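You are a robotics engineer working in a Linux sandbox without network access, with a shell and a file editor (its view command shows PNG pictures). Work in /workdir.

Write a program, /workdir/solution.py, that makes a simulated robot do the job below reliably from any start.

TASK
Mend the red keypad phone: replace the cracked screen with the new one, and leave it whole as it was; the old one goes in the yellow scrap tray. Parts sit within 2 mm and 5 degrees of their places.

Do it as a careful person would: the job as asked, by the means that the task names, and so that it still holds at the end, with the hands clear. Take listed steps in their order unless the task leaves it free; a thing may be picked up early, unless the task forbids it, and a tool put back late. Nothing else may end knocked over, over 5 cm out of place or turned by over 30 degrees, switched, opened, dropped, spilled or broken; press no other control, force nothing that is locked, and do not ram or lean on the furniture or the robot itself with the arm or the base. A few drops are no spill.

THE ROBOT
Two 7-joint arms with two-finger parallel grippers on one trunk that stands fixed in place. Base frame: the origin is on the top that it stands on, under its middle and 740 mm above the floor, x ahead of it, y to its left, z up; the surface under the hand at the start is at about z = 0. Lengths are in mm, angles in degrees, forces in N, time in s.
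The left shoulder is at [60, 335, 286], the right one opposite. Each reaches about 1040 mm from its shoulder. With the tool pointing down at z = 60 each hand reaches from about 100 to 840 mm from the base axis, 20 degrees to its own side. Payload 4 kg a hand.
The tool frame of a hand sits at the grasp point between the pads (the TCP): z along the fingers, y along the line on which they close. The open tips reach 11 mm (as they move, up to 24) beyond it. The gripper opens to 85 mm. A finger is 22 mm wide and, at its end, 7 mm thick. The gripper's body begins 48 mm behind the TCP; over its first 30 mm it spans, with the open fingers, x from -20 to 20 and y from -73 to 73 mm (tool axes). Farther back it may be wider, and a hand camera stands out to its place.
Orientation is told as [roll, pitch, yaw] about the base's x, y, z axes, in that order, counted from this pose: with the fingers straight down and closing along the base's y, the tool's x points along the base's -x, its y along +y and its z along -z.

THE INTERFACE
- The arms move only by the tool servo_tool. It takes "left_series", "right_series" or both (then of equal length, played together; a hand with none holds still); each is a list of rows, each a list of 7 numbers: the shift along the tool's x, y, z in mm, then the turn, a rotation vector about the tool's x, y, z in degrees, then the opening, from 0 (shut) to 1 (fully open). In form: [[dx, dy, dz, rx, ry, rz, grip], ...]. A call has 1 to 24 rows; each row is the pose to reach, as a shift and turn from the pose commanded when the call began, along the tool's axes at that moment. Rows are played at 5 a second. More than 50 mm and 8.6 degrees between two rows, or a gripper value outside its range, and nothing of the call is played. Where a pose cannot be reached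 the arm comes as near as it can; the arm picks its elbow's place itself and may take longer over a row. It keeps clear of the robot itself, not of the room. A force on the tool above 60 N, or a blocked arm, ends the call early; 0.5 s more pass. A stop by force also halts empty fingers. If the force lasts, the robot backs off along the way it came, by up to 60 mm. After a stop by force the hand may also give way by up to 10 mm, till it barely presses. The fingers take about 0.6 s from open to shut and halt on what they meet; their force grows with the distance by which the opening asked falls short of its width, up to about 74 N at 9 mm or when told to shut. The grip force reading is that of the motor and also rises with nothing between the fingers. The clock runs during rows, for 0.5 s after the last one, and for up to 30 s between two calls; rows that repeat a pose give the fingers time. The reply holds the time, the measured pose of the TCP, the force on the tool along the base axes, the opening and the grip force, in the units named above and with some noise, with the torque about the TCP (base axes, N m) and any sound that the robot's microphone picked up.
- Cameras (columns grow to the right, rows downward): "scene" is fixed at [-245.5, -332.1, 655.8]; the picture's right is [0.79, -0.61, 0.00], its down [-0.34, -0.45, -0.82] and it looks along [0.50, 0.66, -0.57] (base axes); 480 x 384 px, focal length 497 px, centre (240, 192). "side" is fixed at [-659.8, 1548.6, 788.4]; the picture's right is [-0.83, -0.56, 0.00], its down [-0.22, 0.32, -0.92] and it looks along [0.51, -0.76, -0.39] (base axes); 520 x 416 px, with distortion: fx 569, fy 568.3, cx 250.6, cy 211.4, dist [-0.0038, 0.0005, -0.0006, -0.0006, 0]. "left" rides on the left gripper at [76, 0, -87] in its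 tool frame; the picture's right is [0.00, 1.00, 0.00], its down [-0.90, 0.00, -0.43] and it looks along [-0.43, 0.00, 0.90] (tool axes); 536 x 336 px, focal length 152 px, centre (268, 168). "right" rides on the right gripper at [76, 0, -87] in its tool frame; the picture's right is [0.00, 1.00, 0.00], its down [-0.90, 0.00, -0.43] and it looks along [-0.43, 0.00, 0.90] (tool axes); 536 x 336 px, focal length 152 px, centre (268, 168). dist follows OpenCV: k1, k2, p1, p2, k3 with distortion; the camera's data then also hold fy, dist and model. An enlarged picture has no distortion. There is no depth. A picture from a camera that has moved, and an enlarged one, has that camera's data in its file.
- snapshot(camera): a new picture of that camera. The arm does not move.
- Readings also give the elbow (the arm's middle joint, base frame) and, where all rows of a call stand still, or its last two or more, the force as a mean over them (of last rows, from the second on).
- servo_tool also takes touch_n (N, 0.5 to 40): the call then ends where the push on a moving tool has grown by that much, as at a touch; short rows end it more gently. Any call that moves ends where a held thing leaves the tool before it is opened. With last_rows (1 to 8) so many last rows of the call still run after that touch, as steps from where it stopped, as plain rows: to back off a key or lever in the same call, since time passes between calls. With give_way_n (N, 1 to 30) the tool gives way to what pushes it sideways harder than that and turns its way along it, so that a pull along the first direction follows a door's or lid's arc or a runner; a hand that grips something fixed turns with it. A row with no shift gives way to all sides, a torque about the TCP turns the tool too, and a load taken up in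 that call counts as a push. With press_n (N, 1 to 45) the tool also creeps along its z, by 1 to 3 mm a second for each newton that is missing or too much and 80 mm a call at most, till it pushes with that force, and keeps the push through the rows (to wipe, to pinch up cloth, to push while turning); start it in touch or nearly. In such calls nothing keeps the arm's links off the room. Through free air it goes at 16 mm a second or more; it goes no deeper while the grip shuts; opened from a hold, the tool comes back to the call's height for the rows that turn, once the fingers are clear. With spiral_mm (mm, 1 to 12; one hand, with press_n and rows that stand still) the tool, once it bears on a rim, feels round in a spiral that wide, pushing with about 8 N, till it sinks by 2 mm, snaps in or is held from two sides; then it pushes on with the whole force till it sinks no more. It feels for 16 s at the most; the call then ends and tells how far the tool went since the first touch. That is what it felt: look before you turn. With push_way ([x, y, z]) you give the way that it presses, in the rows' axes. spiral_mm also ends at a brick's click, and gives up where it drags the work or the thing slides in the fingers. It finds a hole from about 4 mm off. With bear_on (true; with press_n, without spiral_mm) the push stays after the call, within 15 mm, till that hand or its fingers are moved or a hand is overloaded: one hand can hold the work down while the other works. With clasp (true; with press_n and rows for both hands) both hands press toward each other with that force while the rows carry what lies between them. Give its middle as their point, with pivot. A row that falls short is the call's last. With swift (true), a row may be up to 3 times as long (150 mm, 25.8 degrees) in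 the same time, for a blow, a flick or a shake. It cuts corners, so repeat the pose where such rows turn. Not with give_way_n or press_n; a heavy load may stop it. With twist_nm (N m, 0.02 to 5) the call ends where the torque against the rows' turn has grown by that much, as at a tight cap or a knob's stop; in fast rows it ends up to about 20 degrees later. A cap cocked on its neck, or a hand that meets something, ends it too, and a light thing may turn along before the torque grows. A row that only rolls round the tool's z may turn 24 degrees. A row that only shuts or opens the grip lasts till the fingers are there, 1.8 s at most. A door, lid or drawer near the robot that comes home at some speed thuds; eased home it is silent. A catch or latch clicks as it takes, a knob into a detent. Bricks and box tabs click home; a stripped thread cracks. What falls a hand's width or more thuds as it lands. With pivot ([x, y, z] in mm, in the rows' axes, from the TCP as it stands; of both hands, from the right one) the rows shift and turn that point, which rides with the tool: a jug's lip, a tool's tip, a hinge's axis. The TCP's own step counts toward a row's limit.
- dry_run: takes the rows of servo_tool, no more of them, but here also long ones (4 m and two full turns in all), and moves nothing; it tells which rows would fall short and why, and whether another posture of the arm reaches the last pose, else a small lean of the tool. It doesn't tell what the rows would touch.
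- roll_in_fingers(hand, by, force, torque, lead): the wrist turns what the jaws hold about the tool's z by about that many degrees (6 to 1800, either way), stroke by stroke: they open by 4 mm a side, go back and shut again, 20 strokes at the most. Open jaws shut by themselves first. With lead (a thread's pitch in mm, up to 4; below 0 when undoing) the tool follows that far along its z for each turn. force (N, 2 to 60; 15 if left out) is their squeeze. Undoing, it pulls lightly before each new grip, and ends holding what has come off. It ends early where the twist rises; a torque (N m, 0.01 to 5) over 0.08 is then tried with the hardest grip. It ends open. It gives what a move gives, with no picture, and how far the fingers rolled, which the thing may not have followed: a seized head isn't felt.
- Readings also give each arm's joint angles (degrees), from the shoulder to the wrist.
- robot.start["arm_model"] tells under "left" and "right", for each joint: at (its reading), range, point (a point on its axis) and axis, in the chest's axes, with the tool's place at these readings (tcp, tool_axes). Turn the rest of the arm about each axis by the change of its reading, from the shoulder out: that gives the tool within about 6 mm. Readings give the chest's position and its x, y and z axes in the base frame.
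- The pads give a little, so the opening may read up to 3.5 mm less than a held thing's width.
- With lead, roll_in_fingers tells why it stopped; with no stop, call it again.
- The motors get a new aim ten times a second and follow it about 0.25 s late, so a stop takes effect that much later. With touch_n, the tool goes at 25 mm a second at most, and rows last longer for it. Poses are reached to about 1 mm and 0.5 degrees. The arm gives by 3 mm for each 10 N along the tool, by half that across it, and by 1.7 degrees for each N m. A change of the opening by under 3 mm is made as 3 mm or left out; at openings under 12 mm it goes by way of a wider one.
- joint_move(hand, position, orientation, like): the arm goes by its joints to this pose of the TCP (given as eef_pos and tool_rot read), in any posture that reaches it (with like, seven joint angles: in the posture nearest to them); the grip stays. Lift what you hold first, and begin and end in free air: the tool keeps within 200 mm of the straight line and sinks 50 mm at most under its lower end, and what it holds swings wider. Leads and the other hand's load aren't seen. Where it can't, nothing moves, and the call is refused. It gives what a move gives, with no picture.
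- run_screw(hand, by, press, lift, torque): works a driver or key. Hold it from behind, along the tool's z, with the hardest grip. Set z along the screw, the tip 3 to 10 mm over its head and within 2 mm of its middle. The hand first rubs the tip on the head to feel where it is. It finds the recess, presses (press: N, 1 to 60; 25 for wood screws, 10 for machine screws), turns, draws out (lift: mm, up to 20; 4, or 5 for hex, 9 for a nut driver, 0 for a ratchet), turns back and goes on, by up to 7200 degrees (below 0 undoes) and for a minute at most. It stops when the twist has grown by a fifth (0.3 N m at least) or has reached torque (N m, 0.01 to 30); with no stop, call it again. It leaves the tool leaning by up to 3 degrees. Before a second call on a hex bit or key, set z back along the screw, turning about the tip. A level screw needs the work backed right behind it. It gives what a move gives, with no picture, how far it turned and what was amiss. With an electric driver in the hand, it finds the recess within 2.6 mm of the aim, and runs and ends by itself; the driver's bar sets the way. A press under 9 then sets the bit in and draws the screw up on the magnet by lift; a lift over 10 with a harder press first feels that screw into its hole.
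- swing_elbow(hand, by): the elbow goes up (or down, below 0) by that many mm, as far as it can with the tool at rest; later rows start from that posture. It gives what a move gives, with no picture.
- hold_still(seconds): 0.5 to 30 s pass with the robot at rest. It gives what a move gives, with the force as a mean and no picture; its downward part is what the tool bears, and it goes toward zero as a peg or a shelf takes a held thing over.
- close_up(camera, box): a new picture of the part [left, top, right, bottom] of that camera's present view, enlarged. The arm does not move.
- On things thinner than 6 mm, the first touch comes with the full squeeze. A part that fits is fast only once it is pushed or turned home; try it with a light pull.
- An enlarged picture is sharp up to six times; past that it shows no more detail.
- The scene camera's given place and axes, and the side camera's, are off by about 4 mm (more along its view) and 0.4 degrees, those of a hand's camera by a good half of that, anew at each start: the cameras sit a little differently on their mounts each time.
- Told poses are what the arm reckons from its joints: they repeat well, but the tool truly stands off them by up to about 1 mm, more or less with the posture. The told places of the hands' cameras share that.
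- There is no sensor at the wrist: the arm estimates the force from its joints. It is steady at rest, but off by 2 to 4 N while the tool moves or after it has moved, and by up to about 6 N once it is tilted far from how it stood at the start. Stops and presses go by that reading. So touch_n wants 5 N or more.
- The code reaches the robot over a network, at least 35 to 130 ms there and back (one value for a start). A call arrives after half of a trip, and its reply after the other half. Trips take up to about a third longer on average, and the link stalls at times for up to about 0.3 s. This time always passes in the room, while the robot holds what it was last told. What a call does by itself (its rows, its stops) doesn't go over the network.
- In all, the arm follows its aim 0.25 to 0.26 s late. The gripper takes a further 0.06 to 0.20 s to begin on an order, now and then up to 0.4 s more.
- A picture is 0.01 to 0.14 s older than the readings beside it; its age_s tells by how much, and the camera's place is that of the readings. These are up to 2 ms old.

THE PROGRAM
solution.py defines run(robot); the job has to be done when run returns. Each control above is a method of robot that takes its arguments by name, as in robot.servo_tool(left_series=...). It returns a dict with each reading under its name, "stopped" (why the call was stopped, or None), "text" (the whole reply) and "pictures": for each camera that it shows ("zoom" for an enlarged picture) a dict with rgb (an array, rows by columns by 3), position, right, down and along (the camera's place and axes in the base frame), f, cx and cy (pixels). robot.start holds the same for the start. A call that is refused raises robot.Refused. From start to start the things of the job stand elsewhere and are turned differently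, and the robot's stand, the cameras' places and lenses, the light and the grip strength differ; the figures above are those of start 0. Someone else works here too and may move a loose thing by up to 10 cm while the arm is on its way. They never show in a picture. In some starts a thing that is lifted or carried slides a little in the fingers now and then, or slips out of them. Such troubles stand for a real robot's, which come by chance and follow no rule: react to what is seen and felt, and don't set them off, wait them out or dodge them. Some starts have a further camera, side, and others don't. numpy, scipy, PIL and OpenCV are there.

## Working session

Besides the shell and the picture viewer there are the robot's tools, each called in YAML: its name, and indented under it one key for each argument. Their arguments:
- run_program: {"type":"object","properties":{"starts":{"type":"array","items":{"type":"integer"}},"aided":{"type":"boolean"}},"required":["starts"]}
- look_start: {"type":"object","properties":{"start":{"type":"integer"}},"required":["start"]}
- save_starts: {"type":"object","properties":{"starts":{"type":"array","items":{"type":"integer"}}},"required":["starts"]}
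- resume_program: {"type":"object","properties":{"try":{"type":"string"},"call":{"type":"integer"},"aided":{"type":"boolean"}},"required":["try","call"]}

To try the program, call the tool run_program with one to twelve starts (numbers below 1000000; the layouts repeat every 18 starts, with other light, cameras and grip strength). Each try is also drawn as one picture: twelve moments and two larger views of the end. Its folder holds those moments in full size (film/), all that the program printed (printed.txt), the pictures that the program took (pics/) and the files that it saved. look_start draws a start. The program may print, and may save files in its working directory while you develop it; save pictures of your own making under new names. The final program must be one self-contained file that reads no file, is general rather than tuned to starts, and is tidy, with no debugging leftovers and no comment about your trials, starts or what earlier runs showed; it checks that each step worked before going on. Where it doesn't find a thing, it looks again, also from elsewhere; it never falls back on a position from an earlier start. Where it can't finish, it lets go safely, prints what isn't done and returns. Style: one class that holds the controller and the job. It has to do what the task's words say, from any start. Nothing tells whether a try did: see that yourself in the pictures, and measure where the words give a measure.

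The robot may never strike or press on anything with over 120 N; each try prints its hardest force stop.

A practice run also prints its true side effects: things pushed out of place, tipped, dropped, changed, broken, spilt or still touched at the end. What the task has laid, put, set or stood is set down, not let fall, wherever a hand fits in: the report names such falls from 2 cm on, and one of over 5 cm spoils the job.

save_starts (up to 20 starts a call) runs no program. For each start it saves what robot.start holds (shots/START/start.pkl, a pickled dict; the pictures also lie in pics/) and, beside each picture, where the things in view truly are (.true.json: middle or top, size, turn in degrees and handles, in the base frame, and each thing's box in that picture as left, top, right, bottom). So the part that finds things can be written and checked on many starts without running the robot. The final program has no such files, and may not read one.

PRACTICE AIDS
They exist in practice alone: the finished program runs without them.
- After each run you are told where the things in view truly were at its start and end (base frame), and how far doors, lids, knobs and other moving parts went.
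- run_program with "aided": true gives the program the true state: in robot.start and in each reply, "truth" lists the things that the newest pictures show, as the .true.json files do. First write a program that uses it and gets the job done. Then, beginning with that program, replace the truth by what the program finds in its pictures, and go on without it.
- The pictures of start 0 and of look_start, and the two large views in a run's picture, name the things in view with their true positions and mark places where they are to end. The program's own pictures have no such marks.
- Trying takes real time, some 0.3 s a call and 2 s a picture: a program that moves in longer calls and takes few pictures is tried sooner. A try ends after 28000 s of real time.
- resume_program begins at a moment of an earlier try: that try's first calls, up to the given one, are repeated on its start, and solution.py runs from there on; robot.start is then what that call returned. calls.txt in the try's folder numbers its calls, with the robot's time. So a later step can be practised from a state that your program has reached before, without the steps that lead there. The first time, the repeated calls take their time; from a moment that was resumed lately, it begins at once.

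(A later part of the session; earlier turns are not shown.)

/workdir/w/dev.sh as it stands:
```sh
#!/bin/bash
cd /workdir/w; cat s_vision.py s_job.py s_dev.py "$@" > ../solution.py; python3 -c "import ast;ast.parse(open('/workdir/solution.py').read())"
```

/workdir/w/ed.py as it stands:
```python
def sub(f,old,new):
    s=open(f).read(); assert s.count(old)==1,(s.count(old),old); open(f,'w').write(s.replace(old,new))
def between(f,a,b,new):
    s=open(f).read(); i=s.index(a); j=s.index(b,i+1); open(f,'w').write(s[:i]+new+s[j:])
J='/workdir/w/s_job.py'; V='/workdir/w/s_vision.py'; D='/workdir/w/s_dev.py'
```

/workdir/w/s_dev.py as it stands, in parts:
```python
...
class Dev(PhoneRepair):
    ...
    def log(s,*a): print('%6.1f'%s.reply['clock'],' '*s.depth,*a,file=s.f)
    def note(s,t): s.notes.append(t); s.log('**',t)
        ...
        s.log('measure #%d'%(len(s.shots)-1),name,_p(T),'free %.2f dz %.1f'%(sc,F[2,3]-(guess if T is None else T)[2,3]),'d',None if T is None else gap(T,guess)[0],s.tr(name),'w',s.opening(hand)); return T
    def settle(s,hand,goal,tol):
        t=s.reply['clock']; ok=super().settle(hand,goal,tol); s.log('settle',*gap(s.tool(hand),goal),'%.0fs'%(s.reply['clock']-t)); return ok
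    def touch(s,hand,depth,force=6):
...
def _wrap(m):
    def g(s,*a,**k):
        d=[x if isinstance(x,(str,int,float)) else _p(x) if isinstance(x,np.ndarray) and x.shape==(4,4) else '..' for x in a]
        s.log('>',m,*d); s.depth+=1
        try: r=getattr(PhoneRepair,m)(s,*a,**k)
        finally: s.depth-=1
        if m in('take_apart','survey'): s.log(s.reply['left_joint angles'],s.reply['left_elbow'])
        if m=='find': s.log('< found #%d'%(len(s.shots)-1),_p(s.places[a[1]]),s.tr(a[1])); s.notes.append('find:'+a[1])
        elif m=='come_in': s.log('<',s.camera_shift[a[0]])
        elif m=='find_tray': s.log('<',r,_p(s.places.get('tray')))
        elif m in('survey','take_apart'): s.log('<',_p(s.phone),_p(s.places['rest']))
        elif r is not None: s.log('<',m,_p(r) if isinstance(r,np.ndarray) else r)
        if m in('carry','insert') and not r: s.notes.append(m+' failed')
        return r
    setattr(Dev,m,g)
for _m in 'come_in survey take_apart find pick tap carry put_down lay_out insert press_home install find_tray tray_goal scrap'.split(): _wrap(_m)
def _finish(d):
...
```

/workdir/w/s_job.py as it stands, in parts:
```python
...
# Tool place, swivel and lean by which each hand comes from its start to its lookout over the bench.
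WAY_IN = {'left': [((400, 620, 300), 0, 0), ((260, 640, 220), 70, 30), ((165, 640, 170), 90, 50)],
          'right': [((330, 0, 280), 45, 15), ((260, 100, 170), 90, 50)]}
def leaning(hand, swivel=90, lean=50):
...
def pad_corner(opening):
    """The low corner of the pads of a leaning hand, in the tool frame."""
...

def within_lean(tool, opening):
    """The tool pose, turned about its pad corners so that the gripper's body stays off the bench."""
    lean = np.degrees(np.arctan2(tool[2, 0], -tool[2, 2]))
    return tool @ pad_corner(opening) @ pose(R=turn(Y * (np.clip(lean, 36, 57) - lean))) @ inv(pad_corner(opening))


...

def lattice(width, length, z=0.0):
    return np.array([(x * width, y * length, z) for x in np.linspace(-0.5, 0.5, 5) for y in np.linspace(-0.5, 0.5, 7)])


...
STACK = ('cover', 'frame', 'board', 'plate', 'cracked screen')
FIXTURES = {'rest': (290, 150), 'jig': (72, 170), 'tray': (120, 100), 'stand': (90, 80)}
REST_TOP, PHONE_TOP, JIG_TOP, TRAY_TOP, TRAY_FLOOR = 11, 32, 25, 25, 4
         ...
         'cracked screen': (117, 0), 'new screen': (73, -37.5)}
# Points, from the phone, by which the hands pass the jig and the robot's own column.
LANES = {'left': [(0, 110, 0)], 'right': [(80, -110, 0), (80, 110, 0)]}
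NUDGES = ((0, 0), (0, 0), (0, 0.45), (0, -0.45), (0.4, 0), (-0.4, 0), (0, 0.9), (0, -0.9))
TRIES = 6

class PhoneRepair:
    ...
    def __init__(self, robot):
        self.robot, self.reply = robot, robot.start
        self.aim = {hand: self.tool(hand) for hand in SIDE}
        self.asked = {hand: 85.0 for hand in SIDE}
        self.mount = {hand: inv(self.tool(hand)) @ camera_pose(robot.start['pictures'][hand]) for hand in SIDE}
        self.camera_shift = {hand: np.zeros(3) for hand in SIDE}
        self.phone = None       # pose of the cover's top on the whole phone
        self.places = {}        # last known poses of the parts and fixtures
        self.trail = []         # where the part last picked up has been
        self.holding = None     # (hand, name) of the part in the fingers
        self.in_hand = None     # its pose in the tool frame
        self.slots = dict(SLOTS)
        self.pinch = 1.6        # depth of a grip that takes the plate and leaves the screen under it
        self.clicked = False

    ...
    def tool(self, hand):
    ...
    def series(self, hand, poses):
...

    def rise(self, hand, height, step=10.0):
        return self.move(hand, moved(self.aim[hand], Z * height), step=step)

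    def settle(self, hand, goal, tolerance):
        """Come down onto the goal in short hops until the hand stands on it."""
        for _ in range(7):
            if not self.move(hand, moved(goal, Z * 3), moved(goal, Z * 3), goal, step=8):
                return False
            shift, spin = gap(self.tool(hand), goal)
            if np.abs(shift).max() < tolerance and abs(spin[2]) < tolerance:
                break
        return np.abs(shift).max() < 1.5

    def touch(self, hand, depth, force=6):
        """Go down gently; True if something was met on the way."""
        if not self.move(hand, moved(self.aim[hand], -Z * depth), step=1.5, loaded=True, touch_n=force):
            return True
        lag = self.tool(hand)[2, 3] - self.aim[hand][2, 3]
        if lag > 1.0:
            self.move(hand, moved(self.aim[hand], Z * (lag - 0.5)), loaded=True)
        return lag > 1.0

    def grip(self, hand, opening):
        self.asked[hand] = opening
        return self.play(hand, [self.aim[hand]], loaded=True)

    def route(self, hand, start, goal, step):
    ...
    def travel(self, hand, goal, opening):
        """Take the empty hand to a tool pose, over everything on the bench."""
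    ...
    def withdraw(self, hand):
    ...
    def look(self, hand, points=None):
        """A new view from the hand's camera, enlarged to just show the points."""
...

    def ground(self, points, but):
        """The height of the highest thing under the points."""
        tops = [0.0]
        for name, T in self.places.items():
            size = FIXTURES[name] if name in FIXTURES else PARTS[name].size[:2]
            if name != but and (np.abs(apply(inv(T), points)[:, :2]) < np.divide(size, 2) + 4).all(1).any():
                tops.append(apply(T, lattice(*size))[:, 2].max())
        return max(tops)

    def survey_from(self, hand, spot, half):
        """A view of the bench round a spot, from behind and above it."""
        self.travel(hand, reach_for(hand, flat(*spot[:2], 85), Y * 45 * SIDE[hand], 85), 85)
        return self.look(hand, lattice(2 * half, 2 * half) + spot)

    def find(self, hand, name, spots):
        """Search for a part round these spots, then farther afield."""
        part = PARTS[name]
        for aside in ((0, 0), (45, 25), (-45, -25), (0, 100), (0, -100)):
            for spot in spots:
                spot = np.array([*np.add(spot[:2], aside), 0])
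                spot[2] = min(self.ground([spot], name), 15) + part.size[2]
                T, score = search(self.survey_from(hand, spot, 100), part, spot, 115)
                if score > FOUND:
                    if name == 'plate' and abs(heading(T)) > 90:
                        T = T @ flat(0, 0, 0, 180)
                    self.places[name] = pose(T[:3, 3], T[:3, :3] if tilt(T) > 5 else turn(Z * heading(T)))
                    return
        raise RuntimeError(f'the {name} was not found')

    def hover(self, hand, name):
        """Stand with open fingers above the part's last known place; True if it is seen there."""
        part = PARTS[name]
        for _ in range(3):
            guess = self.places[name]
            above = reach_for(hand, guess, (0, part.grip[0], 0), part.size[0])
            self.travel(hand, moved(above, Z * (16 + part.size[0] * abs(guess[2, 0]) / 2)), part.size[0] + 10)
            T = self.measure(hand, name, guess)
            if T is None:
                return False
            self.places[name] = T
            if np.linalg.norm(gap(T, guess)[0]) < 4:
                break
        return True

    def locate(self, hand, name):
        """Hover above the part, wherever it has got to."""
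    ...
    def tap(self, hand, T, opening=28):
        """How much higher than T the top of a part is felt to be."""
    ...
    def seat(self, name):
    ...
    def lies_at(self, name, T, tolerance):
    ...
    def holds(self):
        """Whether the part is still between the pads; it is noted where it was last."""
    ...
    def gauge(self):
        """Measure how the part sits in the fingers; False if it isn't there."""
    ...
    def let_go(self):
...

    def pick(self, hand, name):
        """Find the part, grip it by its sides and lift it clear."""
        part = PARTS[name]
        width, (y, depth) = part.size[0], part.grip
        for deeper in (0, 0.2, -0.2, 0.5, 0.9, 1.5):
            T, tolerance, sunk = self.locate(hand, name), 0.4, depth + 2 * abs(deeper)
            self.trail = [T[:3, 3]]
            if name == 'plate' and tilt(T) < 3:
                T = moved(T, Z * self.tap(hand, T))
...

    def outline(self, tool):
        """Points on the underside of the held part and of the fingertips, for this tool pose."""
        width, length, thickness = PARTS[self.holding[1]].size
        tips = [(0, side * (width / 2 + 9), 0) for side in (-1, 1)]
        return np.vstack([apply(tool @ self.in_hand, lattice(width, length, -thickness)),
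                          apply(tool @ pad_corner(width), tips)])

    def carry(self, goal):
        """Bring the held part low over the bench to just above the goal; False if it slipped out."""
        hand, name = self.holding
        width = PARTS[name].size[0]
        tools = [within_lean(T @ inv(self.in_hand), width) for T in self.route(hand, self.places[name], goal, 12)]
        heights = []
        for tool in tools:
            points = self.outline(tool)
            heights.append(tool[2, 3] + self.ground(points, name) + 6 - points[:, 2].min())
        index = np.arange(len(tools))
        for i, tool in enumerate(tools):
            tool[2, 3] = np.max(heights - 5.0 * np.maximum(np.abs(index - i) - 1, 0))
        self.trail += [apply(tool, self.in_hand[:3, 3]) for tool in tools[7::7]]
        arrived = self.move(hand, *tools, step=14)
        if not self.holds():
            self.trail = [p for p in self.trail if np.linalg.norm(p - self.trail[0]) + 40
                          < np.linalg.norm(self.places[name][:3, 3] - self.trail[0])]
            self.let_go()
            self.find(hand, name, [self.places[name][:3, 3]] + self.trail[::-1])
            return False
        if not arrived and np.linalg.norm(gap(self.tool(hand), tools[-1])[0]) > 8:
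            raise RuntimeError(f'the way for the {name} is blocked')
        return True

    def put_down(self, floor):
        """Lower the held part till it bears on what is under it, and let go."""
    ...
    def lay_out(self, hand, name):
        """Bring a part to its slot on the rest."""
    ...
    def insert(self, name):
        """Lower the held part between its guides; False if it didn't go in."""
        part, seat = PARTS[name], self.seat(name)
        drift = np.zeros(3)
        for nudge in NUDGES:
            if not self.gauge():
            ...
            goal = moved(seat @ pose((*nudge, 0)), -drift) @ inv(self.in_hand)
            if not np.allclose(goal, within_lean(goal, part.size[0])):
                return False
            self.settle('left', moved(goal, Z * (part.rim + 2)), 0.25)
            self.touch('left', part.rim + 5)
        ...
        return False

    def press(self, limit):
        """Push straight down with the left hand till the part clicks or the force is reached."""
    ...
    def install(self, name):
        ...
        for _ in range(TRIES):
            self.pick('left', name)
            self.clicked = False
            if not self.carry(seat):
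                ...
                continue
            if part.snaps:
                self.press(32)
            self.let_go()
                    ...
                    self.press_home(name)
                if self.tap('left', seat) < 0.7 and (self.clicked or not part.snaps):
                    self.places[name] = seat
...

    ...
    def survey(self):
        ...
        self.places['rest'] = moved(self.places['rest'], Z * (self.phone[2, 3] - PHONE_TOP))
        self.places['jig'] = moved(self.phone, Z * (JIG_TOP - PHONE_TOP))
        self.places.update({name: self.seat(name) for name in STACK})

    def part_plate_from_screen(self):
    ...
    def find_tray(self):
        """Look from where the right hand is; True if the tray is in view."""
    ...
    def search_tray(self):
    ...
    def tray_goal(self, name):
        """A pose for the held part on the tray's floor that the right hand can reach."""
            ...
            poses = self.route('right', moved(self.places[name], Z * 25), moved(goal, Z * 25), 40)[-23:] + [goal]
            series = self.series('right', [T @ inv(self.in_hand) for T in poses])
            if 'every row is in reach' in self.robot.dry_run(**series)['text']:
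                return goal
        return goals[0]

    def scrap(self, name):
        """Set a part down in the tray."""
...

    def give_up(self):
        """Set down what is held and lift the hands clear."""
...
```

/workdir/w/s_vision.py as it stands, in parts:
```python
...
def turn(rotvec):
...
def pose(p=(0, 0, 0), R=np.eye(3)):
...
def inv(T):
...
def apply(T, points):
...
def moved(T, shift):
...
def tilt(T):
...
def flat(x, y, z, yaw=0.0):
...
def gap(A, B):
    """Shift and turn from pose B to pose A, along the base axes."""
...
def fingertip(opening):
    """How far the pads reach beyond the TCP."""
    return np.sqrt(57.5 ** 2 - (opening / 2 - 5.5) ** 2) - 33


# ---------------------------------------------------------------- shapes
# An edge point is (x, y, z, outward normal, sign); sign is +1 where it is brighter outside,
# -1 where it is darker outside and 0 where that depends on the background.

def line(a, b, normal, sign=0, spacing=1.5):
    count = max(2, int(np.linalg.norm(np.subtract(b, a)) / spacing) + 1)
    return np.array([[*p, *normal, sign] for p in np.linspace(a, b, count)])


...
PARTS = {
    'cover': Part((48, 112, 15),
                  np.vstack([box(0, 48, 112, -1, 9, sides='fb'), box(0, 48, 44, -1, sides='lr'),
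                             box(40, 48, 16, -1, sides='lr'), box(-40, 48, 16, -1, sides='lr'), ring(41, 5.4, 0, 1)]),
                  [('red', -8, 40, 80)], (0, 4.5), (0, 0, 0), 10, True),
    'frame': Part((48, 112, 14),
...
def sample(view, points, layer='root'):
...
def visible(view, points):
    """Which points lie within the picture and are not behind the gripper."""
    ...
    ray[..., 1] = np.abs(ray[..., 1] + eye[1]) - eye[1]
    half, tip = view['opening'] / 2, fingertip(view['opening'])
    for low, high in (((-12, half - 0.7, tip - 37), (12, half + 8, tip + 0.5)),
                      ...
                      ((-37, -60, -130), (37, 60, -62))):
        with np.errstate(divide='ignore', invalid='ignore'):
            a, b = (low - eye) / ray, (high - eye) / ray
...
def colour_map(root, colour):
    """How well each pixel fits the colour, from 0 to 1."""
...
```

View /workdir/w/a.png

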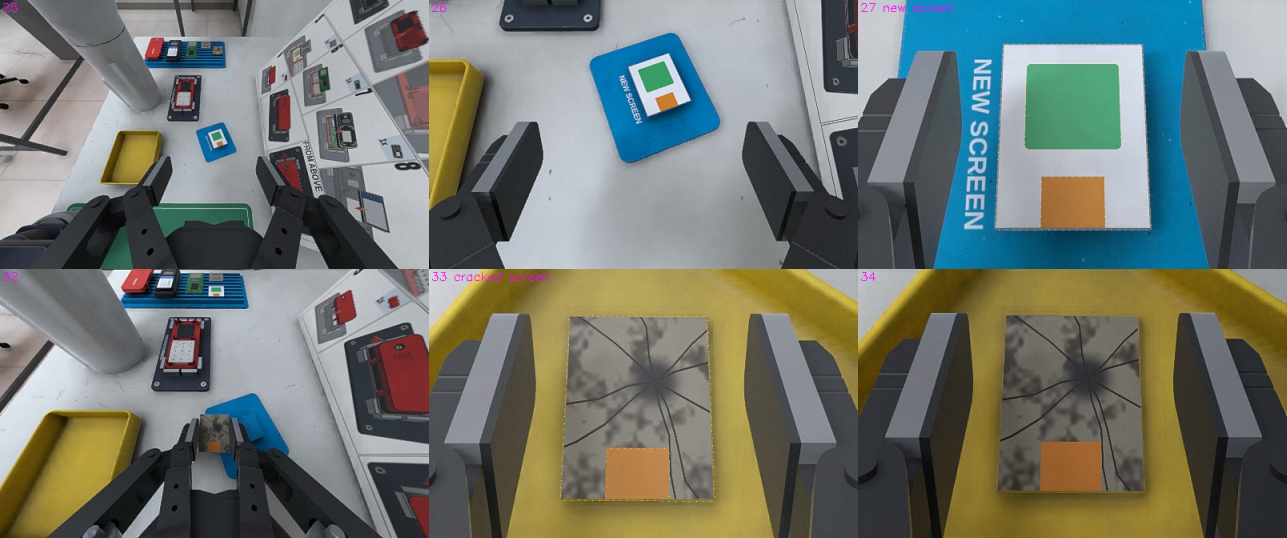

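```bash
cd /workdir/w; cp s_job.py s_job_028.bak; cp s_vision.py s_vision_028.bak; python3 - <<'E'
from ed import *
# gripper model shared by vision and grip planning
sub(V,'''    return np.sqrt(57.5 ** 2 - (opening / 2 - 5.5) ** 2) - 33
''','''    return np.sqrt(57.5 ** 2 - (opening / 2 - 5.5) ** 2) - 33


def gripper_boxes(opening):
    """Opposite corners, in the tool frame, of boxes round one finger's pad and links and round the body."""
    half, tip = opening / 2, fingertip(opening)
    return np.array([((-12, half - 0.7, tip - 37), (12, half + 8, tip + 0.5)),
                     ((-14, half + 4, tip - 45), (14, half + 14, tip - 9)),
                     ((-20, half - 1, -60), (20, half + 32, tip - 42)),
                     ((-37, -60, -130), (37, 60, -62))])
''')
between(V,"    half, tip = view['opening'] / 2","        with np.errstate","    for low, high in gripper_boxes(view['opening']):\n")

between(J,'def within_lean','def lattice','''def within_lean(tool, opening, least=20, most=57):
    """The tool pose, turned about its pad corners so that its lean from the vertical is within the limits."""
    lean = np.degrees(np.arctan2(tool[2, 0], -tool[2, 2]))
    corner = pad_corner(opening)
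    return tool @ corner @ pose(R=turn(Y * (np.clip(lean, least, most) - lean))) @ inv(corner)


def reach_for(hand, T, spot, opening, most=57):
    """The tool pose that has the pad corners at this spot of a thing."""
    return within_lean(T @ pose(spot, leaning(hand)) @ inv(pad_corner(opening)), opening, min(most, 36), most)


def gripper_points(opening):
    shares = np.stack(np.meshgrid(*(np.linspace(0, 1, count) for count in (5, 3, 8))), -1).reshape(-1, 3)
    points = np.vstack([low + shares * (high - low) for low, high in gripper_boxes(opening)])
    return np.vstack([points, points * (1, -1, 1)])


''')
between(J,"FIXTURES = ","# Points, from the phone",'''FIXTURES = {'rest': (290, 150), 'jig': (72, 170), 'faceplate': (60, 120), 'tray': (100, 120), 'stand': (90, 80)}
REST_TOP, PHONE_TOP, JIG_TOP, FACEPLATE_TOP, TRAY_TOP, TRAY_FLOOR = 11, 32, 5, 25, 25, 4
# Where the parts are laid out, from the middle of the rest.
SLOTS = {'cover': (-116, 10), 'frame': (-50, 10), 'board': (22, 15), 'plate': (76, 45),
         'cracked screen': (122, 7.5), 'new screen': (76, -37.5)}
''')
sub(J,"TRIES = 6",'''# Ways to take a part: where along its length, and the hand's greatest lean. The first is the plain grip.
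GRIPS = [(share, lean) for lean in (57, 38, 24) for share in (0, 0.18, -0.18, 0.34, -0.34)]
TRIES = 6''')
sub(J,'''        self.asked[hand] = opening
        poses = []
''','''        if self.asked[hand] > opening + 20:
            self.grip(hand, opening)
        self.asked[hand] = opening
        poses = []
''')
sub(J,'''    def rise(self''','''    def can_reach(self, hand, poses):
        return 'every row is in reach' in self.robot.dry_run(**self.series(hand, poses))['text']

    def rise(self''')
between(J,"    def settle","    def touch",'''    def settle(self, hand, goal, sideways, height=0.5):
        """Come down onto the goal in short hops until the hand stands on it within these tolerances."""
        for _ in range(8):
            if not self.move(hand, moved(goal, Z * 3), moved(goal, Z * 3), goal, step=8):
                return False
            shift, spin = gap(self.tool(hand), goal)
            if (np.abs([*shift, spin[2]]) < (sideways, sideways, height, sideways)).all():
                break
        return np.abs(shift).max() < 1.5

''')
between(J,"    def ground","    def survey_from",'''    def ground(self, points, but, margin=4):
        """The height of the highest known thing under each point."""
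        tops = np.zeros(len(points))
        for name, T in self.places.items():
            size = FIXTURES[name] if name in FIXTURES else PARTS[name].size[:2]
            if name != but:
                over = (np.abs(apply(inv(T), points)[:, :2]) < np.divide(size, 2) + margin).all(1)
                tops = np.maximum(tops, over * apply(T, lattice(*size))[:, 2].max())
        return tops

    def clearance(self, tool, name):
        """How far the gripper, opened for this part, stays above the other things."""
        points = apply(tool, gripper_points(PARTS[name].size[0] + 8))
        return (points[:, 2] - self.ground(points, name, 1)).min()

''')
sub(J,"min(self.ground([spot], name), 15)","min(self.ground([spot], name)[0], 15)")
sub(J,"self.ground(points, name) + 6","self.ground(points, name).max() + 6")
sub(J,'''            self.travel(hand, moved(above, Z * (16 + part.size[0] * abs(guess[2, 0]) / 2)), part.size[0] + 10)
''','''            height = max(16 + part.size[0] * abs(guess[2, 0]) / 2, 5 - self.clearance(above, name))
            self.travel(hand, moved(above, Z * height), part.size[0] + 10)
''')
between(J,"    def pick","    def outline",'''    def grip_pose(self, hand, name, grip, depth):
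        (width, length, _), (share, lean) = PARTS[name].size, grip
        return reach_for(hand, self.places[name], (0, PARTS[name].grip[0] + share * length, -depth), width, lean)

    def choose_grip(self, hand, name, failed):
        """The grip within reach that leaves the fingers most room, is plainest and has failed least."""
        part = PARTS[name]

        def cost(grip):
            clash = -self.clearance(self.grip_pose(hand, name, grip, min(part.grip[1], part.size[2])), name)
            return np.clip(clash, 0, 12) ** 0.7 + 2 * abs(grip[0]) + (57 - grip[1]) / 30 + 0.4 * failed.count(grip) ** 2

        if not self.lies_at(name, self.seat(name), 2.5):
            for grip in sorted(GRIPS, key=cost):
                if self.can_reach(hand, [self.grip_pose(hand, name, grip, depth) for depth in (-12, part.grip[1])]):
                    return grip
        return GRIPS[0]

    def reach_down(self, hand, name, grip, deeper):
        """Bring the open fingers down beside the part; False if they didn't get there."""
        part, T = PARTS[name], self.places[name]
        self.asked[hand] = part.size[0] + 9
        if name == 'plate' and any(self.lies_at(screen, T, 12) for screen in ('cracked screen', 'new screen')):
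            if tilt(T) < 3:
                self.places[name] = moved(T, Z * self.tap(hand, T))
            goal = self.grip_pose(hand, name, grip, self.pinch + deeper / 2)
            self.asked[hand] = part.size[0] + 9
            return self.move(hand, moved(goal, Z * 6)) and self.settle(hand, goal, 0.7, 0.12)
        depth = part.grip[1] + 2 * abs(deeper)
        goal = self.grip_pose(hand, name, grip, depth)
        over = max(depth + 2.5, 0 if self.lies_at(name, self.seat(name), 2.5) else -self.clearance(goal, name))
        if grip != GRIPS[0]:
            self.move(hand, moved(goal, Z * max(over + 5, self.aim[hand][2, 3] - goal[2, 3])))
        if not self.settle(hand, moved(goal, Z * over), 0.45):
            return False
        self.touch(hand, over)
        return self.tool(hand)[2, 3] < goal[2, 3] + depth + 1

    def pick(self, hand, name):
        """Find the part, grip it by its sides and lift it clear; True if it was the plain grip."""
        part, failed = PARTS[name], []
        for deeper in (0, 0.25, 0.5, -0.2, 0.8, 0.4, 1.2, 0.6, 1.5, 0.8):
            self.trail = [self.locate(hand, name)[:3, 3]]
            grip = self.choose_grip(hand, name, failed)
            failed.append(grip)
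            if not self.reach_down(hand, name, grip, deeper):
                self.rise(hand, 15)
                continue
            T, snapped = self.places[name], part.snaps and self.lies_at(name, self.seat(name), 3)
            self.holding, self.in_hand = (hand, name), inv(self.tool(hand)) @ T
            self.grip(hand, part.size[0] - 11)
            if self.holds():
                self.rise(hand, 15 if snapped else 8, 0.8 if snapped else 2.0)
                if self.gauge() and self.places[name][2, 3] > T[2, 3] + 4:
                    return grip == GRIPS[0] and tilt(T) < 8
                if self.holds():
                    if grip != GRIPS[0]:
                        return False
                    self.touch(hand, 16)
            self.places[name] = T
            self.let_go()
        raise RuntimeError(f'the {name} could not be picked up')

''')
sub(J,'''            if not np.allclose(goal, within_lean(goal, part.size[0])):
                return False
''','')
between(J,"            self.pick('left', name)\n            self.clicked","            if part.snaps:\n                self.press(32)",'''            if not self.pick('left', name):
                self.lay_out('left', name)
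                continue
            self.clicked = False
            if not self.carry(seat):
                continue
            if not self.insert(name):
                if self.holds():
                    self.lay_out('left', name)
                else:
                    self.let_go()
                continue
''')
sub(J,"if self.tap('left', seat) < 0.7 and","if -1.2 < self.tap('left', seat) < 0.7 and")
sub(J,"        self.places['jig'] = moved(self.phone, Z * (JIG_TOP - PHONE_TOP))\n","        self.places['jig'] = moved(self.phone, Z * (JIG_TOP - PHONE_TOP))\n        self.places['faceplate'] = moved(self.phone, Z * (FACEPLATE_TOP - PHONE_TOP))\n")
sub(J,"self.pinch = 1.6 ","self.pinch = 1.5 ")
between(J,"            series = self.series('right', [T","                return goal","            if self.can_reach('right', [T @ inv(self.in_hand) for T in poses]):\n")
between(J,"    def scrap","    def give_up",'''    def in_tray(self, name):
        """Whether the part is seen lying low with the tray's yellow all round it."""
        T, around = self.locate('right', name), lattice(56, 64, -PARTS[name].size[2])
        around = apply(T, around[(np.abs(around[:, :2]) > (20, 24)).any(1)])
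        view = self.look('right', around)
        around = around[visible(view, around)]
        return T[2, 3] < 15 and len(around) > 4 and colour_map(sample(view, around[None]), 'yellow').mean() > 0.7

    def scrap(self, name):
        """Set a part down in the tray."""
        for _ in range(TRIES):
            self.pick('right', name)
            if self.carry(self.phone @ flat(40, -185, 0, 20)):
                self.find_tray()
                if self.carry(self.tray_goal(name)):
                    self.put_down(TRAY_FLOOR)
            if self.in_tray(name):
                self.withdraw('right')
                return
            self.search_tray()
        raise RuntimeError(f'the {name} is not in the tray')

''')
sub(J,"WAY_IN = {'left': [((400, 620, 300), 0, 0), ((260, 640, 220), 70, 30), ((165, 640, 170), 90, 50)],","WAY_IN = {'left': [((400, 620, 300), 0, 0), ((260, 640, 220), 70, 30), ((165, 640, 170), 90, 50)],")
sub(D,"def settle(s,hand,goal,tol):\n        t=s.reply['clock']; ok=super().settle(hand,goal,tol)","def settle(s,hand,goal,*tol):\n        t=s.reply['clock']; ok=super().settle(hand,goal,*tol)")
sub(D,"find_tray tray_goal scrap'","find_tray tray_goal scrap choose_grip reach_down in_tray'")
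sub(D,"if m in('carry','insert') and not r","if m=='choose_grip' and r!=GRIPS[0]: s.notes.append('g%s'%(r,))\n        if m in('carry','insert','reach_down') and not r")
E
cat > x_drop.py <<'E'

# ---- harness: lets parts go in mid-carry
import zlib as _z
class Drop(Dev):
    def __init__(s,robot):
        super().__init__(robot); s.rng=np.random.default_rng(_z.crc32(robot.start['pictures']['left']['rgb'].tobytes())); s.done=set(); s.armed=False
    def carry(s,goal):
        hand,name=s.holding; key=(name,hand,int(goal[1,3]//70))
        s.armed=key not in s.done and s.rng.random()<DROP_P and np.linalg.norm(gap(goal,s.places[name])[0])>90; s.done.add(key)
        try: return super().carry(goal)
        finally: s.armed=False
    def move(s,hand,*goals,**k):
        if s.armed and len(goals)>4:
            s.armed=False; i=s.rng.integers(1,len(goals)); name=s.holding[1]
            super().move(hand,*goals[:i+1],**k)
            T=s.tool(hand)@s.in_hand; d=np.r_[s.rng.uniform(-15,15,2),0]; yaw=s.rng.uniform(-22,22)
            T2=pose(T[:3,3]+d,turn(Z*yaw)@T[:3,:3]); tool=T2@inv(s.in_hand); P=s.outline(tool)
            tool[2,3]+=max(0,s.ground(P,name).max()+4-P[:,2].min())
            super().move(hand,moved(s.aim[hand],Z*(tool[2,3]-s.aim[hand][2,3])),tool,step=8)
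            s.note('\nDROP %s %s %.0f:'%(name,T2[:2,3].round(),yaw))
            s.grip(hand,PARTS[name].size[0]+8); s.move(hand,moved(goals[i],Z*10)); s.grip(hand,PARTS[name].size[0]-11)
            return False
        return super().move(hand,*goals,**k)
DROP_P=0.6
def run(robot):
    d=Drop(robot)
    try: d.run()
    except Exception: print(_tb.format_exc()[-900:])
    _finish(d)
E
./dev.sh
```

```text
(no output)
```

run_program:
  starts: [8,10,11,12]
  aided: true

```text
start 8: the program ran to its end; ended at 466 s after 386 calls; force stops 0; side effects: none; picture: runs/029_start8/film.png
truly, at the start (base frame, mm): new screen middle [224.0, 166.0, 13.0], turned -76.0 degrees; red faceplate middle [175.0, 340.0, 19.0], turned -90.0 degrees; inner frame middle [175.0, 340.0, 24.0], turned -90.0 degrees; red battery cover middle [175.0, 340.0, 24.0], turned -90.0 degrees; yellow scrap tray top [80.0, 155.0, 4.0], turned -90.0 degrees; keypad phone leaflet middle [471.0, 376.0, 133.0], turned -79.0 degrees; screen rest middle [219.0, 165.0, 6.0], turned -76.0 degrees; ribbed rest middle [155.0, 540.0, 6.0], turned -90.0 degrees; yellow scrap tray middle [80.0, 155.0, 13.0], turned -90.0 degrees
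truly, at the end (base frame, mm): new screen middle [175.0, 366.0, 18.0], turned -90.0 degrees; red faceplate middle [175.0, 340.0, 19.0], turned -90.0 degrees; inner frame middle [175.0, 340.0, 24.0], turned -90.0 degrees; red battery cover middle [175.0, 340.0, 24.0], turned -90.0 degrees; cracked screen middle [73.0, 158.0, 6.0], turned -55.0 degrees; yellow scrap tray top [79.0, 155.0, 4.0], turned -90.0 degrees; screen rest middle [219.0, 165.0, 6.0], turned -76.0 degrees; ribbed rest middle [155.0, 539.0, 6.0], turned -90.0 degrees; yellow scrap tray middle [79.0, 155.0, 13.0], turned -90.0 degrees; keypad phone leaflet middle [471.0, 376.0, 133.0], turned -79.0 degrees
Done: the phone is whole with its new screen, and the cracked one is in the scrap tray.
465.9 find:new screen p20 g(-0.34, 38) g(0, 24) g(0.18, 57) g(0, 24) p25 p13

start 10: the program ran to its end; ended at 655 s after 564 calls; force stops 0; side effects: none; picture: runs/029_start10/film.png
truly, at the start (base frame, mm): new screen middle [281.0, 300.0, 13.0], turned -78.0 degrees; red faceplate middle [175.0, 340.0, 19.0], turned -90.0 degrees; inner frame middle [175.0, 340.0, 24.0], turned -90.0 degrees; red battery cover middle [175.0, 340.0, 24.0], turned -90.0 degrees; yellow scrap tray top [80.0, 155.0, 4.0], turned -90.0 degrees; keypad phone leaflet middle [456.0, 223.0, 133.0], turned -85.0 degrees; screen rest middle [276.0, 299.0, 6.0], turned -78.0 degrees; ribbed rest middle [155.0, 540.0, 6.0], turned -90.0 degrees; yellow scrap tray middle [80.0, 155.0, 13.0], turned -90.0 degrees
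truly, at the end (base frame, mm): new screen middle [175.0, 366.0, 18.0], turned -90.0 degrees; keypad battery middle [175.0, 321.0, 28.0], turned -90.0 degrees; red faceplate middle [175.0, 340.0, 19.0], turned -90.0 degrees; inner frame middle [175.0, 340.0, 24.0], turned -90.0 degrees; red battery cover middle [39.0, 552.0, 15.0], turned -90.0 degrees; cracked screen middle [75.0, 159.0, 6.0], turned -55.0 degrees; yellow scrap tray top [80.0, 155.0, 4.0], turned -90.0 degrees; ribbed rest middle [154.0, 538.0, 6.0], turned -90.0 degrees; keypad phone leaflet middle [456.0, 223.0, 133.0], turned -85.0 degrees; yellow scrap tray middle [80.0, 155.0, 13.0], turned -90.0 degrees; screen rest middle [276.0, 299.0, 6.0], turned -78.0 degrees
Stopped: the cover could not be laid on the rest. Not done: fit the cover.
654.8 g(0.18, 57) !ng left the tool; the commanded pose is  g(-0.18, 57) find:new screen !ng left the tool; the commanded pose is  find:cracked screen carry failed !ng left the tool; the commanded pose is  find:board carry failed p29 g(0, 24) g(0, 24) !ng left the tool; the commanded pose is  find:frame carry failed p27 !ng left the tool; the commanded pose is  find:cover g(0.18, 57) g(0.18, 57)

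start 11: the program ran to its end; ended at 550 s after 490 calls; force stops 0; side effects: none; picture: runs/029_start11/film.png
truly, at the start (base frame, mm): new screen middle [208.0, 155.0, 13.0], turned -71.0 degrees; red faceplate middle [175.0, 340.0, 19.0], turned -90.0 degrees; inner frame middle [175.0, 340.0, 24.0], turned -90.0 degrees; red battery cover middle [175.0, 340.0, 24.0], turned -90.0 degrees; yellow scrap tray top [80.0, 155.0, 4.0], turned -90.0 degrees; keypad phone leaflet middle [429.0, 310.0, 133.0], turned -92.0 degrees; screen rest middle [204.0, 153.0, 6.0], turned -71.0 degrees; yellow scrap tray middle [80.0, 155.0, 13.0], turned -90.0 degrees; ribbed rest middle [155.0, 540.0, 6.0], turned -90.0 degrees
truly, at the end (base frame, mm): new screen middle [175.0, 366.0, 18.0], turned -90.0 degrees; red faceplate middle [175.0, 340.0, 19.0], turned -90.0 degrees; inner frame middle [175.0, 340.0, 24.0], turned -90.0 degrees; red battery cover middle [175.0, 340.0, 24.0], turned -90.0 degrees; cracked screen middle [76.0, 157.0, 6.0], turned -55.0 degrees; yellow scrap tray top [80.0, 155.0, 4.0], turned -90.0 degrees; screen rest middle [204.0, 153.0, 6.0], turned -71.0 degrees; ribbed rest middle [155.0, 540.0, 6.0], turned -90.0 degrees; yellow scrap tray middle [80.0, 155.0, 13.0], turned -90.0 degrees; keypad phone leaflet middle [429.0, 310.0, 133.0], turned -92.0 degrees
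Done: the phone is whole with its new screen, and the cracked one is in the scrap tray.
549.5 !ng left the tool; the commanded pose is  find:board carry failed find:new screen p13 g(0, 24) p28 g(0.18, 57) g(0.18, 57) g(0.18, 57) p19

start 12: the program ran to its end; ended at 356 s after 259 calls; force stops 0; side effects: none; picture: runs/029_start12/film.png
truly, at the start (base frame, mm): new screen middle [212.0, 149.0, 13.0], turned -101.0 degrees; red faceplate middle [175.0, 340.0, 19.0], turned -90.0 degrees; inner frame middle [175.0, 340.0, 24.0], turned -90.0 degrees; red battery cover middle [175.0, 340.0, 24.0], turned -90.0 degrees; yellow scrap tray top [80.0, 155.0, 4.0], turned -90.0 degrees; keypad phone leaflet middle [434.0, 350.0, 133.0], turned -84.0 degrees; screen rest middle [207.0, 150.0, 6.0], turned -101.0 degrees; ribbed rest middle [155.0, 540.0, 6.0], turned -90.0 degrees
truly, at the end (base frame, mm): key mat middle [175.0, 315.0, 19.0], turned -90.0 degrees; new screen middle [231.0, 507.0, 13.0], turned -90.0 degrees; backing plate middle [231.0, 588.0, 12.0], turned -90.0 degrees; keypad battery middle [104.0, 535.0, 23.0], turned -90.0 degrees; red faceplate middle [175.0, 340.0, 19.0], turned -90.0 degrees; keypad board middle [177.0, 559.0, 12.0], turned -90.0 degrees; inner frame middle [104.0, 554.0, 18.0], turned -90.0 degrees; red battery cover middle [38.0, 554.0, 15.0], turned -90.0 degrees; cracked screen middle [79.0, 161.0, 6.0], turned -55.0 degrees; yellow scrap tray top [83.0, 159.0, 4.0], turned -90.0 degrees; screen rest middle [207.0, 150.0, 6.0], turned -101.0 degrees; ribbed rest middle [155.0, 540.0, 6.0], turned -90.0 degrees; yellow scrap tray middle [83.0, 159.0, 13.0], turned -90.0 degrees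; keypad phone leaflet middle [434.0, 350.0, 133.0], turned -84.0 degrees
Stopped: the cracked screen is not in the tray. Not done: scrap the cracked screen, fit the new screen, fit the plate, fit the board, fit the frame, fit the cover.
355.7 find:new screen
```

```bash
cd /workdir; cat > w/lg.sh <<'E'
#!/bin/bash
# lg.sh RUN from to : compact log between clock times
awk -v a=$2 -v b=$3 '$1>=a && $1<=b' /workdir/runs/$1/log.txt | sed -E 's/ +/ /g; s/\[ /[/g; s/ \]/]/g; s/-0\. /0 /g; s/ d \[[^]]*\]//; s/the commanded pose is now the measured one//' | grep -v -E "${4:-XXXX}" | cut -c1-170
E
chmod +x w/lg.sh; w/lg.sh 029_start12 165 260 'settle|choose|reach_down'; echo; w/lg.sh 029_start10 15 62 'choose_grip left|> reach_down'
```

```text
 166.9 measure #29 new screen [230.13 506.84 14.02] r[0 0 -0.04] free 0.99 dz -0.9 true [231.0, 507.0, 13.0] 0.0 0 w 43.5
 166.9 > scrap cracked screen
 166.9 > pick right cracked screen
 168.6 measure #30 cracked screen [275.78 550.06 14.04] r[0 0. 0.31] free 1.00 dz 0.2 true [277.0, 551.0, 13.0] 0.0 0 w 43.5
 171.7 touch 5.7 False [0.3 -0.3 -6.3] [-0.1 0 0.]
 174.1 measure #31 cracked screen [275. 550.09 22.55] r[0. 0. 0.4] free 0.89 dz 0.2 true [276.0, 551.0, 21.0] 0.0 0 w 34.0
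 174.1 < pick True
 174.1 > carry [214.65 156.06 31.63] r[0. 0. 19.93]
 182.4 < carry True
 182.4 > find_tray
 182.4 < True [75.63 156.61 25.] r[0. 0. 0.]
 182.4 > tray_goal cracked screen
 182.4 < tray_goal [75.63 156.61 7.4] r[0. 0. 35.]
 182.4 > carry [75.63 156.61 7.4] r[0. 0. 35.]
 186.1 < carry True
 186.1 > put_down 4
 191.2 touch 33.1 True [0.3 0.4 -26.6] [-0.04 0.05 -0.02]
 193.1 > in_tray cracked screen
 193.9 measure #33 cracked screen [74.88 157.25 7.39] r[0 0 34.7] free 0.97 dz -1.5 true [75.0, 158.0, 6.0] 35.0 0 w 43.5
 193.9 < in_tray False
 196.6 > find_tray
 196.6 < True [77.13 165.11 25.] r[0. 0. -90.]
 196.6 > pick right cracked screen
 200.6 measure #36 cracked screen [74.98 157.33 7.38] r[0 0 34.68] free 1.00 dz -1.4 true [75.0, 158.0, 6.0] 35.0 0 w 43.5
 206.8 touch 21.3 False [-0.4 -0.1 -21.2] [0 0. 0.1]
 209.4 measure #37 cracked screen [74.76 156.62 14.96] r[-0.1 -0.03 34.87] free 0.94 dz -0.7 true [75.0, 157.0, 13.0] 35.0 0 w 34.0
 209.4 < pick True
 209.4 > carry [214.65 156.06 31.63] r[0. 0. 19.93]
 212.9 < carry True
 212.9 > find_tray
 212.9 < True [75.63 156.61 25.] r[0. 0. 0.]
 212.9 > tray_goal cracked screen
 212.9 < tray_goal [75.63 156.61 7.4] r[0. 0. 35.]
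 212.9 > carry [75.63 156.61 7.4] r[0. 0. 35.]
 216.6 < carry True
 216.6 > put_down 4
 221.5 touch 33.7 True [-0.1 0.7 -26.8] [0. 0. 0.]
 223.5 > in_tray cracked screen
 224.3 measure #39 cracked screen [75.59 157.15 7.39] r[0 0 34.98] free 0.97 dz -0.9 true [76.0, 158.0, 6.0] 35.0 0 w 43.5
 224.3 < in_tray False
 227.2 > find_tray
 227.2 < True [77.63 164.61 25.] r[0. 0. -90.]
 227.2 > pick right cracked screen
 231.2 measure #42 cracked screen [75.7 157.09 7.38] r[0 0 35.01] free 0.97 dz -1.5 true [76.0, 158.0, 6.0] 35.0 0 w 44.5
 236.2 touch 21.3 False [0.4 0.5 -21.7] [0. 0. 0.1]
 238.8 measure #43 cracked screen [75.07 157.02 16.06] r[-0.1 -0.03 35.24] free 0.91 dz -1.8 true [76.0, 158.0, 13.0] 35.0 0 w 34.0
 238.8 < pick True
 238.8 > carry [214.65 156.06 31.63] r[0. 0. 19.93]
 242.4 < carry True
 242.4 > find_tray
 242.4 < True [75.63 156.61 25.] r[0. 0. 0.]
 242.4 > tray_goal cracked screen
 242.4 < tray_goal [75.63 156.61 7.4] r[0. 0. 35.]
 242.4 > carry [75.63 156.61 7.4] r[0. 0. 35.]
 246.1 < carry True
 246.1 > put_down 4
 250.8 touch 34.1 True [0.4 0.5 -26.1] [0.08 0.06 -0.1]
 253.0 > in_tray cracked screen
 253.8 measure #45 cracked screen [75.12 156.66 5.28] r[0 0 34.92] free 0.98 dz 0.2 true [76.0, 157.0, 6.0] 35.0 0 w 43.5
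 253.8 < in_tray False
 256.6 > find_tray
 256.6 < True [77.13 164.11 25.] r[0. 0. -90.]
 256.6 > pick right cracked screen

 17.7 touch 9.0 True [0.4 -0.2 -3.6] [0. 0. 0.]
 18.5 < tap -0.05561543901039556
 18.5 [-37.4, 53.7, 40.6, 138.7, -43.4, 64.9, -145.7] [326.9, 542.9, 531.9]
 18.5 < [174.99 340.35 31.93] r[0. 0. -0.03] [154.42 542.62 10.93] r[0. 0. 0.]
 18.5 > take_apart
 19.9 measure #4 cover [174.9 340. 31.92] r[0. 0 -0.07] free 1.00 dz -0.5 true [175.0, 340.0, 24.0] 0.0 0 w 58.0
 19.9 > lay_out left cover
 19.9 > pick left cover
 20.9 measure #5 cover [174.9 340.16 31.91] r[0. 0 -0.09] free 0.99 dz -0.2 true [175.0, 340.0, 24.0] 0.0 0 w 58.0
 20.9 < choose_grip (0, 57)
 22.6 settle [0.19 0.28 -0.12] [0 0.19 0.16] 2s
 24.2 touch 7.0 False [-0.5 -0.4 -6.9] [0.1 0. -0.]
 24.2 < reach_down True
 29.8 ~ ['heard: pop']
 29.8 measure #6 cover [174.1 340.61 47.21] r[0. -0.13 -0.21] free 0.97 dz -1.3 true [174.0, 340.0, 39.0] 0.0 0 w 47.9
 29.8 < pick True
 29.8 > carry [38.42 552.62 25.93] r[0. 0. 0.]
 36.3 < carry True
 36.3 > put_down 10.930949987239238
 38.4 touch 12.9 True [0. -0.2 -5.4] [0. 0. 0.]
 41.3 measure #7 cover [36.88 554.46 25.93] r[-0.01 -8.74 -0.26] free 0.92 dz -0.1 true [39.0, 553.0, 15.0] 0.0 9 w 57.2
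 41.3 > pick left cover
 42.5 measure #8 cover [37.24 553.07 23.51] r[0.01 -8.74 -0.39] free 0.99 dz 0.0 true [39.0, 553.0, 15.0] 0.0 9 w 57.2
 42.5 < choose_grip (0, 57)
 45.8 settle [-0.21 -0.34 0.18] [-0.19 0.2 0.26] 3s
 47.4 touch 7.0 False [0.3 0.9 -6.7] [0. 0. 0.]
 47.4 < reach_down True
 49.9 measure #9 cover [36.69 552.58 31.7] r[0.03 -8.74 -0.37] free 0.88 dz -0.7 true [38.0, 552.0, 23.0] 0.0 9 w 47.9
 49.9 < pick False
 49.9 > carry [38.42 552.62 25.93] r[0. 0. 0.]
 51.3 < carry True
 51.3 > put_down 10.930949987239238
 53.5 touch 14.6 True [0.4 0.6 -6.4] [0 -0.13 0.05]
 56.4 measure #10 cover [38.27 552.19 25.95] r[0.02 5.49 -0.27] free 0.90 dz 0.5 true [39.0, 553.0, 15.0] 0.0 9 w 56.9
 56.4 > pick left cover
 57.5 measure #11 cover [38.29 554.5 25.94] r[-0.03 -9.07 -0.31] free 0.93 dz 0.4 true [39.0, 553.0, 15.0] 0.0 9 w 56.9
 57.5 < choose_grip (0, 57)
 59.2 settle [0.05 0.13 -0.13] [-0.12 0.12 -0.06] 2s
 60.9 touch 7.0 False [0.2 -0.3 -6.7] [0 0. 0.1]
 60.9 < reach_down True
```

```bash
cd /workdir; w/lg.sh 029_start10 490 580 'choose_grip left|> reach_down|settle'
```

```text
 490.6 measure #83 frame [147.42 497.05 32.77] r[0.01 -0.06 8.48] free 0.94 dz 0.0 true [147.0, 497.0, 26.0] 8.0 0 w 47.9
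 490.6 < pick True
 490.6 > carry [174.88 340.15 30.93] r[0. 0. -0.1]
 494.5 < carry True
 494.5 > insert frame
 494.5 measure #84 frame [174.4 339.7 45.07] r[0. -0.19 -0.33] free 0.91 dz 0.0 true [175.0, 340.0, 38.0] 0.0 0 w 47.9
 503.2 touch 11.5 True [0.1 -0.5 -7.9] [-0.2 -0.13 0.05]
 503.2 measure #85 frame [175.48 339.96 31.77] r[0. 0.06 0.08] free 0.96 dz -0.2 true [175.0, 340.0, 25.0] 0.0 0 w 47.9
 503.2 off_seat [0.78 0.84] [0.6 -0.2 0.84] r[0. 0.06 0.18]
 503.2 < insert True
 509.2 ~ ['heard: snap']
 510.5 press True [[-2.4, 9.6, 27.0], [0.6, 1.3, 4.8]] [-0.6 0. -1.6]
 513.4 measure #86 frame [175.05 340.06 31.76] r[0. 0.06 0.2] free 0.96 dz -0.9 true [175.0, 340.0, 24.0] 0.0 0 w 57.2
 513.4 off_seat [0.47 0.83] [0.17 -0.09 0.83] r[0. 0.06 0.3]
 513.4 > press_home frame
 513.4 > tap left [174.88 340.15 30.93] r[0. 0. -0.1]
 517.0 touch 9.0 True [-0.5 0.2 -4.3] [0 0. -0.1]
 517.8 < tap -0.39966633171536614
 517.8 > install cover
 517.8 > pick left cover
 521.0 measure #87 cover [36.94 552.06 23.92] r[0. -3.63 -0.24] free 0.90 dz -0.1 true [38.0, 551.0, 15.0] 0.0 9 w 58.0
 521.0 < choose_grip (0, 57)
 524.5 touch 7.0 False [0.1 0.8 -6.8] [0. 0. 0.]
 524.5 < reach_down True
 526.8 !! left stopped in row 1 (left hand): the held thing left the tool;  [] [35.9 561.8 42.3] goal [35.91 561.29 41.44]
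 529.9 measure #88 cover [30.76 552.57 32.44] r[0.1 24.85 -0.1] free 0.70 dz -2.2 true [29.0, 551.0, 13.0] 0.0 13 w 57.2
 532.1 measure #89 cover [38.75 562.37 44.13] r[0.3 -13.64 -0.32] free 0.83 dz -6.3 true [29.0, 551.0, 13.0] 0.0 13 w 57.2
 534.4 measure #90 cover None free 0.25 dz 3.6 d None true [29.0, 551.0, 13.0] 0.0 13 w 57.2
 534.4 > find left cover ..
 537.2 < found #91 [27.83 551.76 23.37] r[0.28 -12.32 -0.15] true [29.0, 551.0, 13.0] 0.0 13
 541.0 measure #92 cover [27.7 550.29 20.76] r[0.27 -12.32 -0.09] free 0.99 dz 0.0 true [29.0, 551.0, 13.0] 0.0 13 w 58.3
 541.0 < choose_grip (0.18, 57)
 546.7 touch 7.5 False [0.1 0. -7.3] [0. 0. 0.]
 546.7 < reach_down True
 549.3 measure #93 cover [27.31 550.35 29.05] r[0.28 -12.32 -0.08] free 0.96 dz -0.4 true [29.0, 550.0, 21.0] 0.0 13 w 50.4
 549.3 < pick False
 549.3 > lay_out left cover
 549.3 > carry [38.42 552.62 25.93] r[0. 0. 0.]
 551.0 < carry True
 551.0 > put_down 10.930949987239238
 553.2 touch 15.0 True [-0.1 -0.1 -7.5] [0 -0.13 0.15]
 556.5 measure #94 cover [36.9 555.6 29.4] r[2.77 -8.88 -1.02] free 0.93 dz 0.0 true [39.0, 553.0, 15.0] -1.0 9 w 57.2
 557.7 measure #95 cover [37.38 553.34 23.25] r[1.11 -8.86 -1.2] free 0.97 dz 0.1 true [39.0, 553.0, 15.0] -1.0 9 w 57.2
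 559.1 measure #96 cover [37.46 552.95 23.24] r[1.1 -8.86 -1.21] free 0.99 dz 0.2 true [39.0, 553.0, 15.0] -1.0 9 w 57.2
 559.1 > pick left cover
 560.1 measure #97 cover [37.46 553.06 23.25] r[1.08 -8.86 -1.23] free 0.99 dz 0.2 true [39.0, 553.0, 15.0] -1.0 9 w 57.2
 560.1 < choose_grip (0, 57)
 566.1 touch 7.0 False [0.4 -0.5 -7.4] [-0.1 0.02 -0.]
 566.1 < reach_down True
 568.8 measure #98 cover [37.62 553.54 31.8] r[1.27 -8.87 -1.07] free 0.94 dz -1.1 true [39.0, 553.0, 23.0] -1.0 9 w 47.9
 568.8 < pick False
 568.8 > carry [38.42 552.62 25.93] r[0. 0. 0.]
 570.2 < carry True
 570.2 > put_down 10.930949987239238
 572.3 touch 15.3 True [1.2 -0.4 -6.] [0. -0.06 -0.02]
 575.2 measure #99 cover [37.91 551.47 25.95] r[0. 5.8 -0.37] free 0.88 dz 0.9 true [39.0, 552.0, 15.0] 0.0 9 w 57.2
 575.2 > pick left cover
 576.2 measure #100 cover [37.7 552.9 25.96] r[1.94 -5.86 -0.87] free 0.94 dz -1.4 true [39.0, 552.0, 15.0] 0.0 9 w 57.2
 576.2 < choose_grip (0, 57)
 579.7 touch 7.0 False [0.1 0.1 -6.7] [-0.1 0.01 0.]
 579.7 < reach_down True
```

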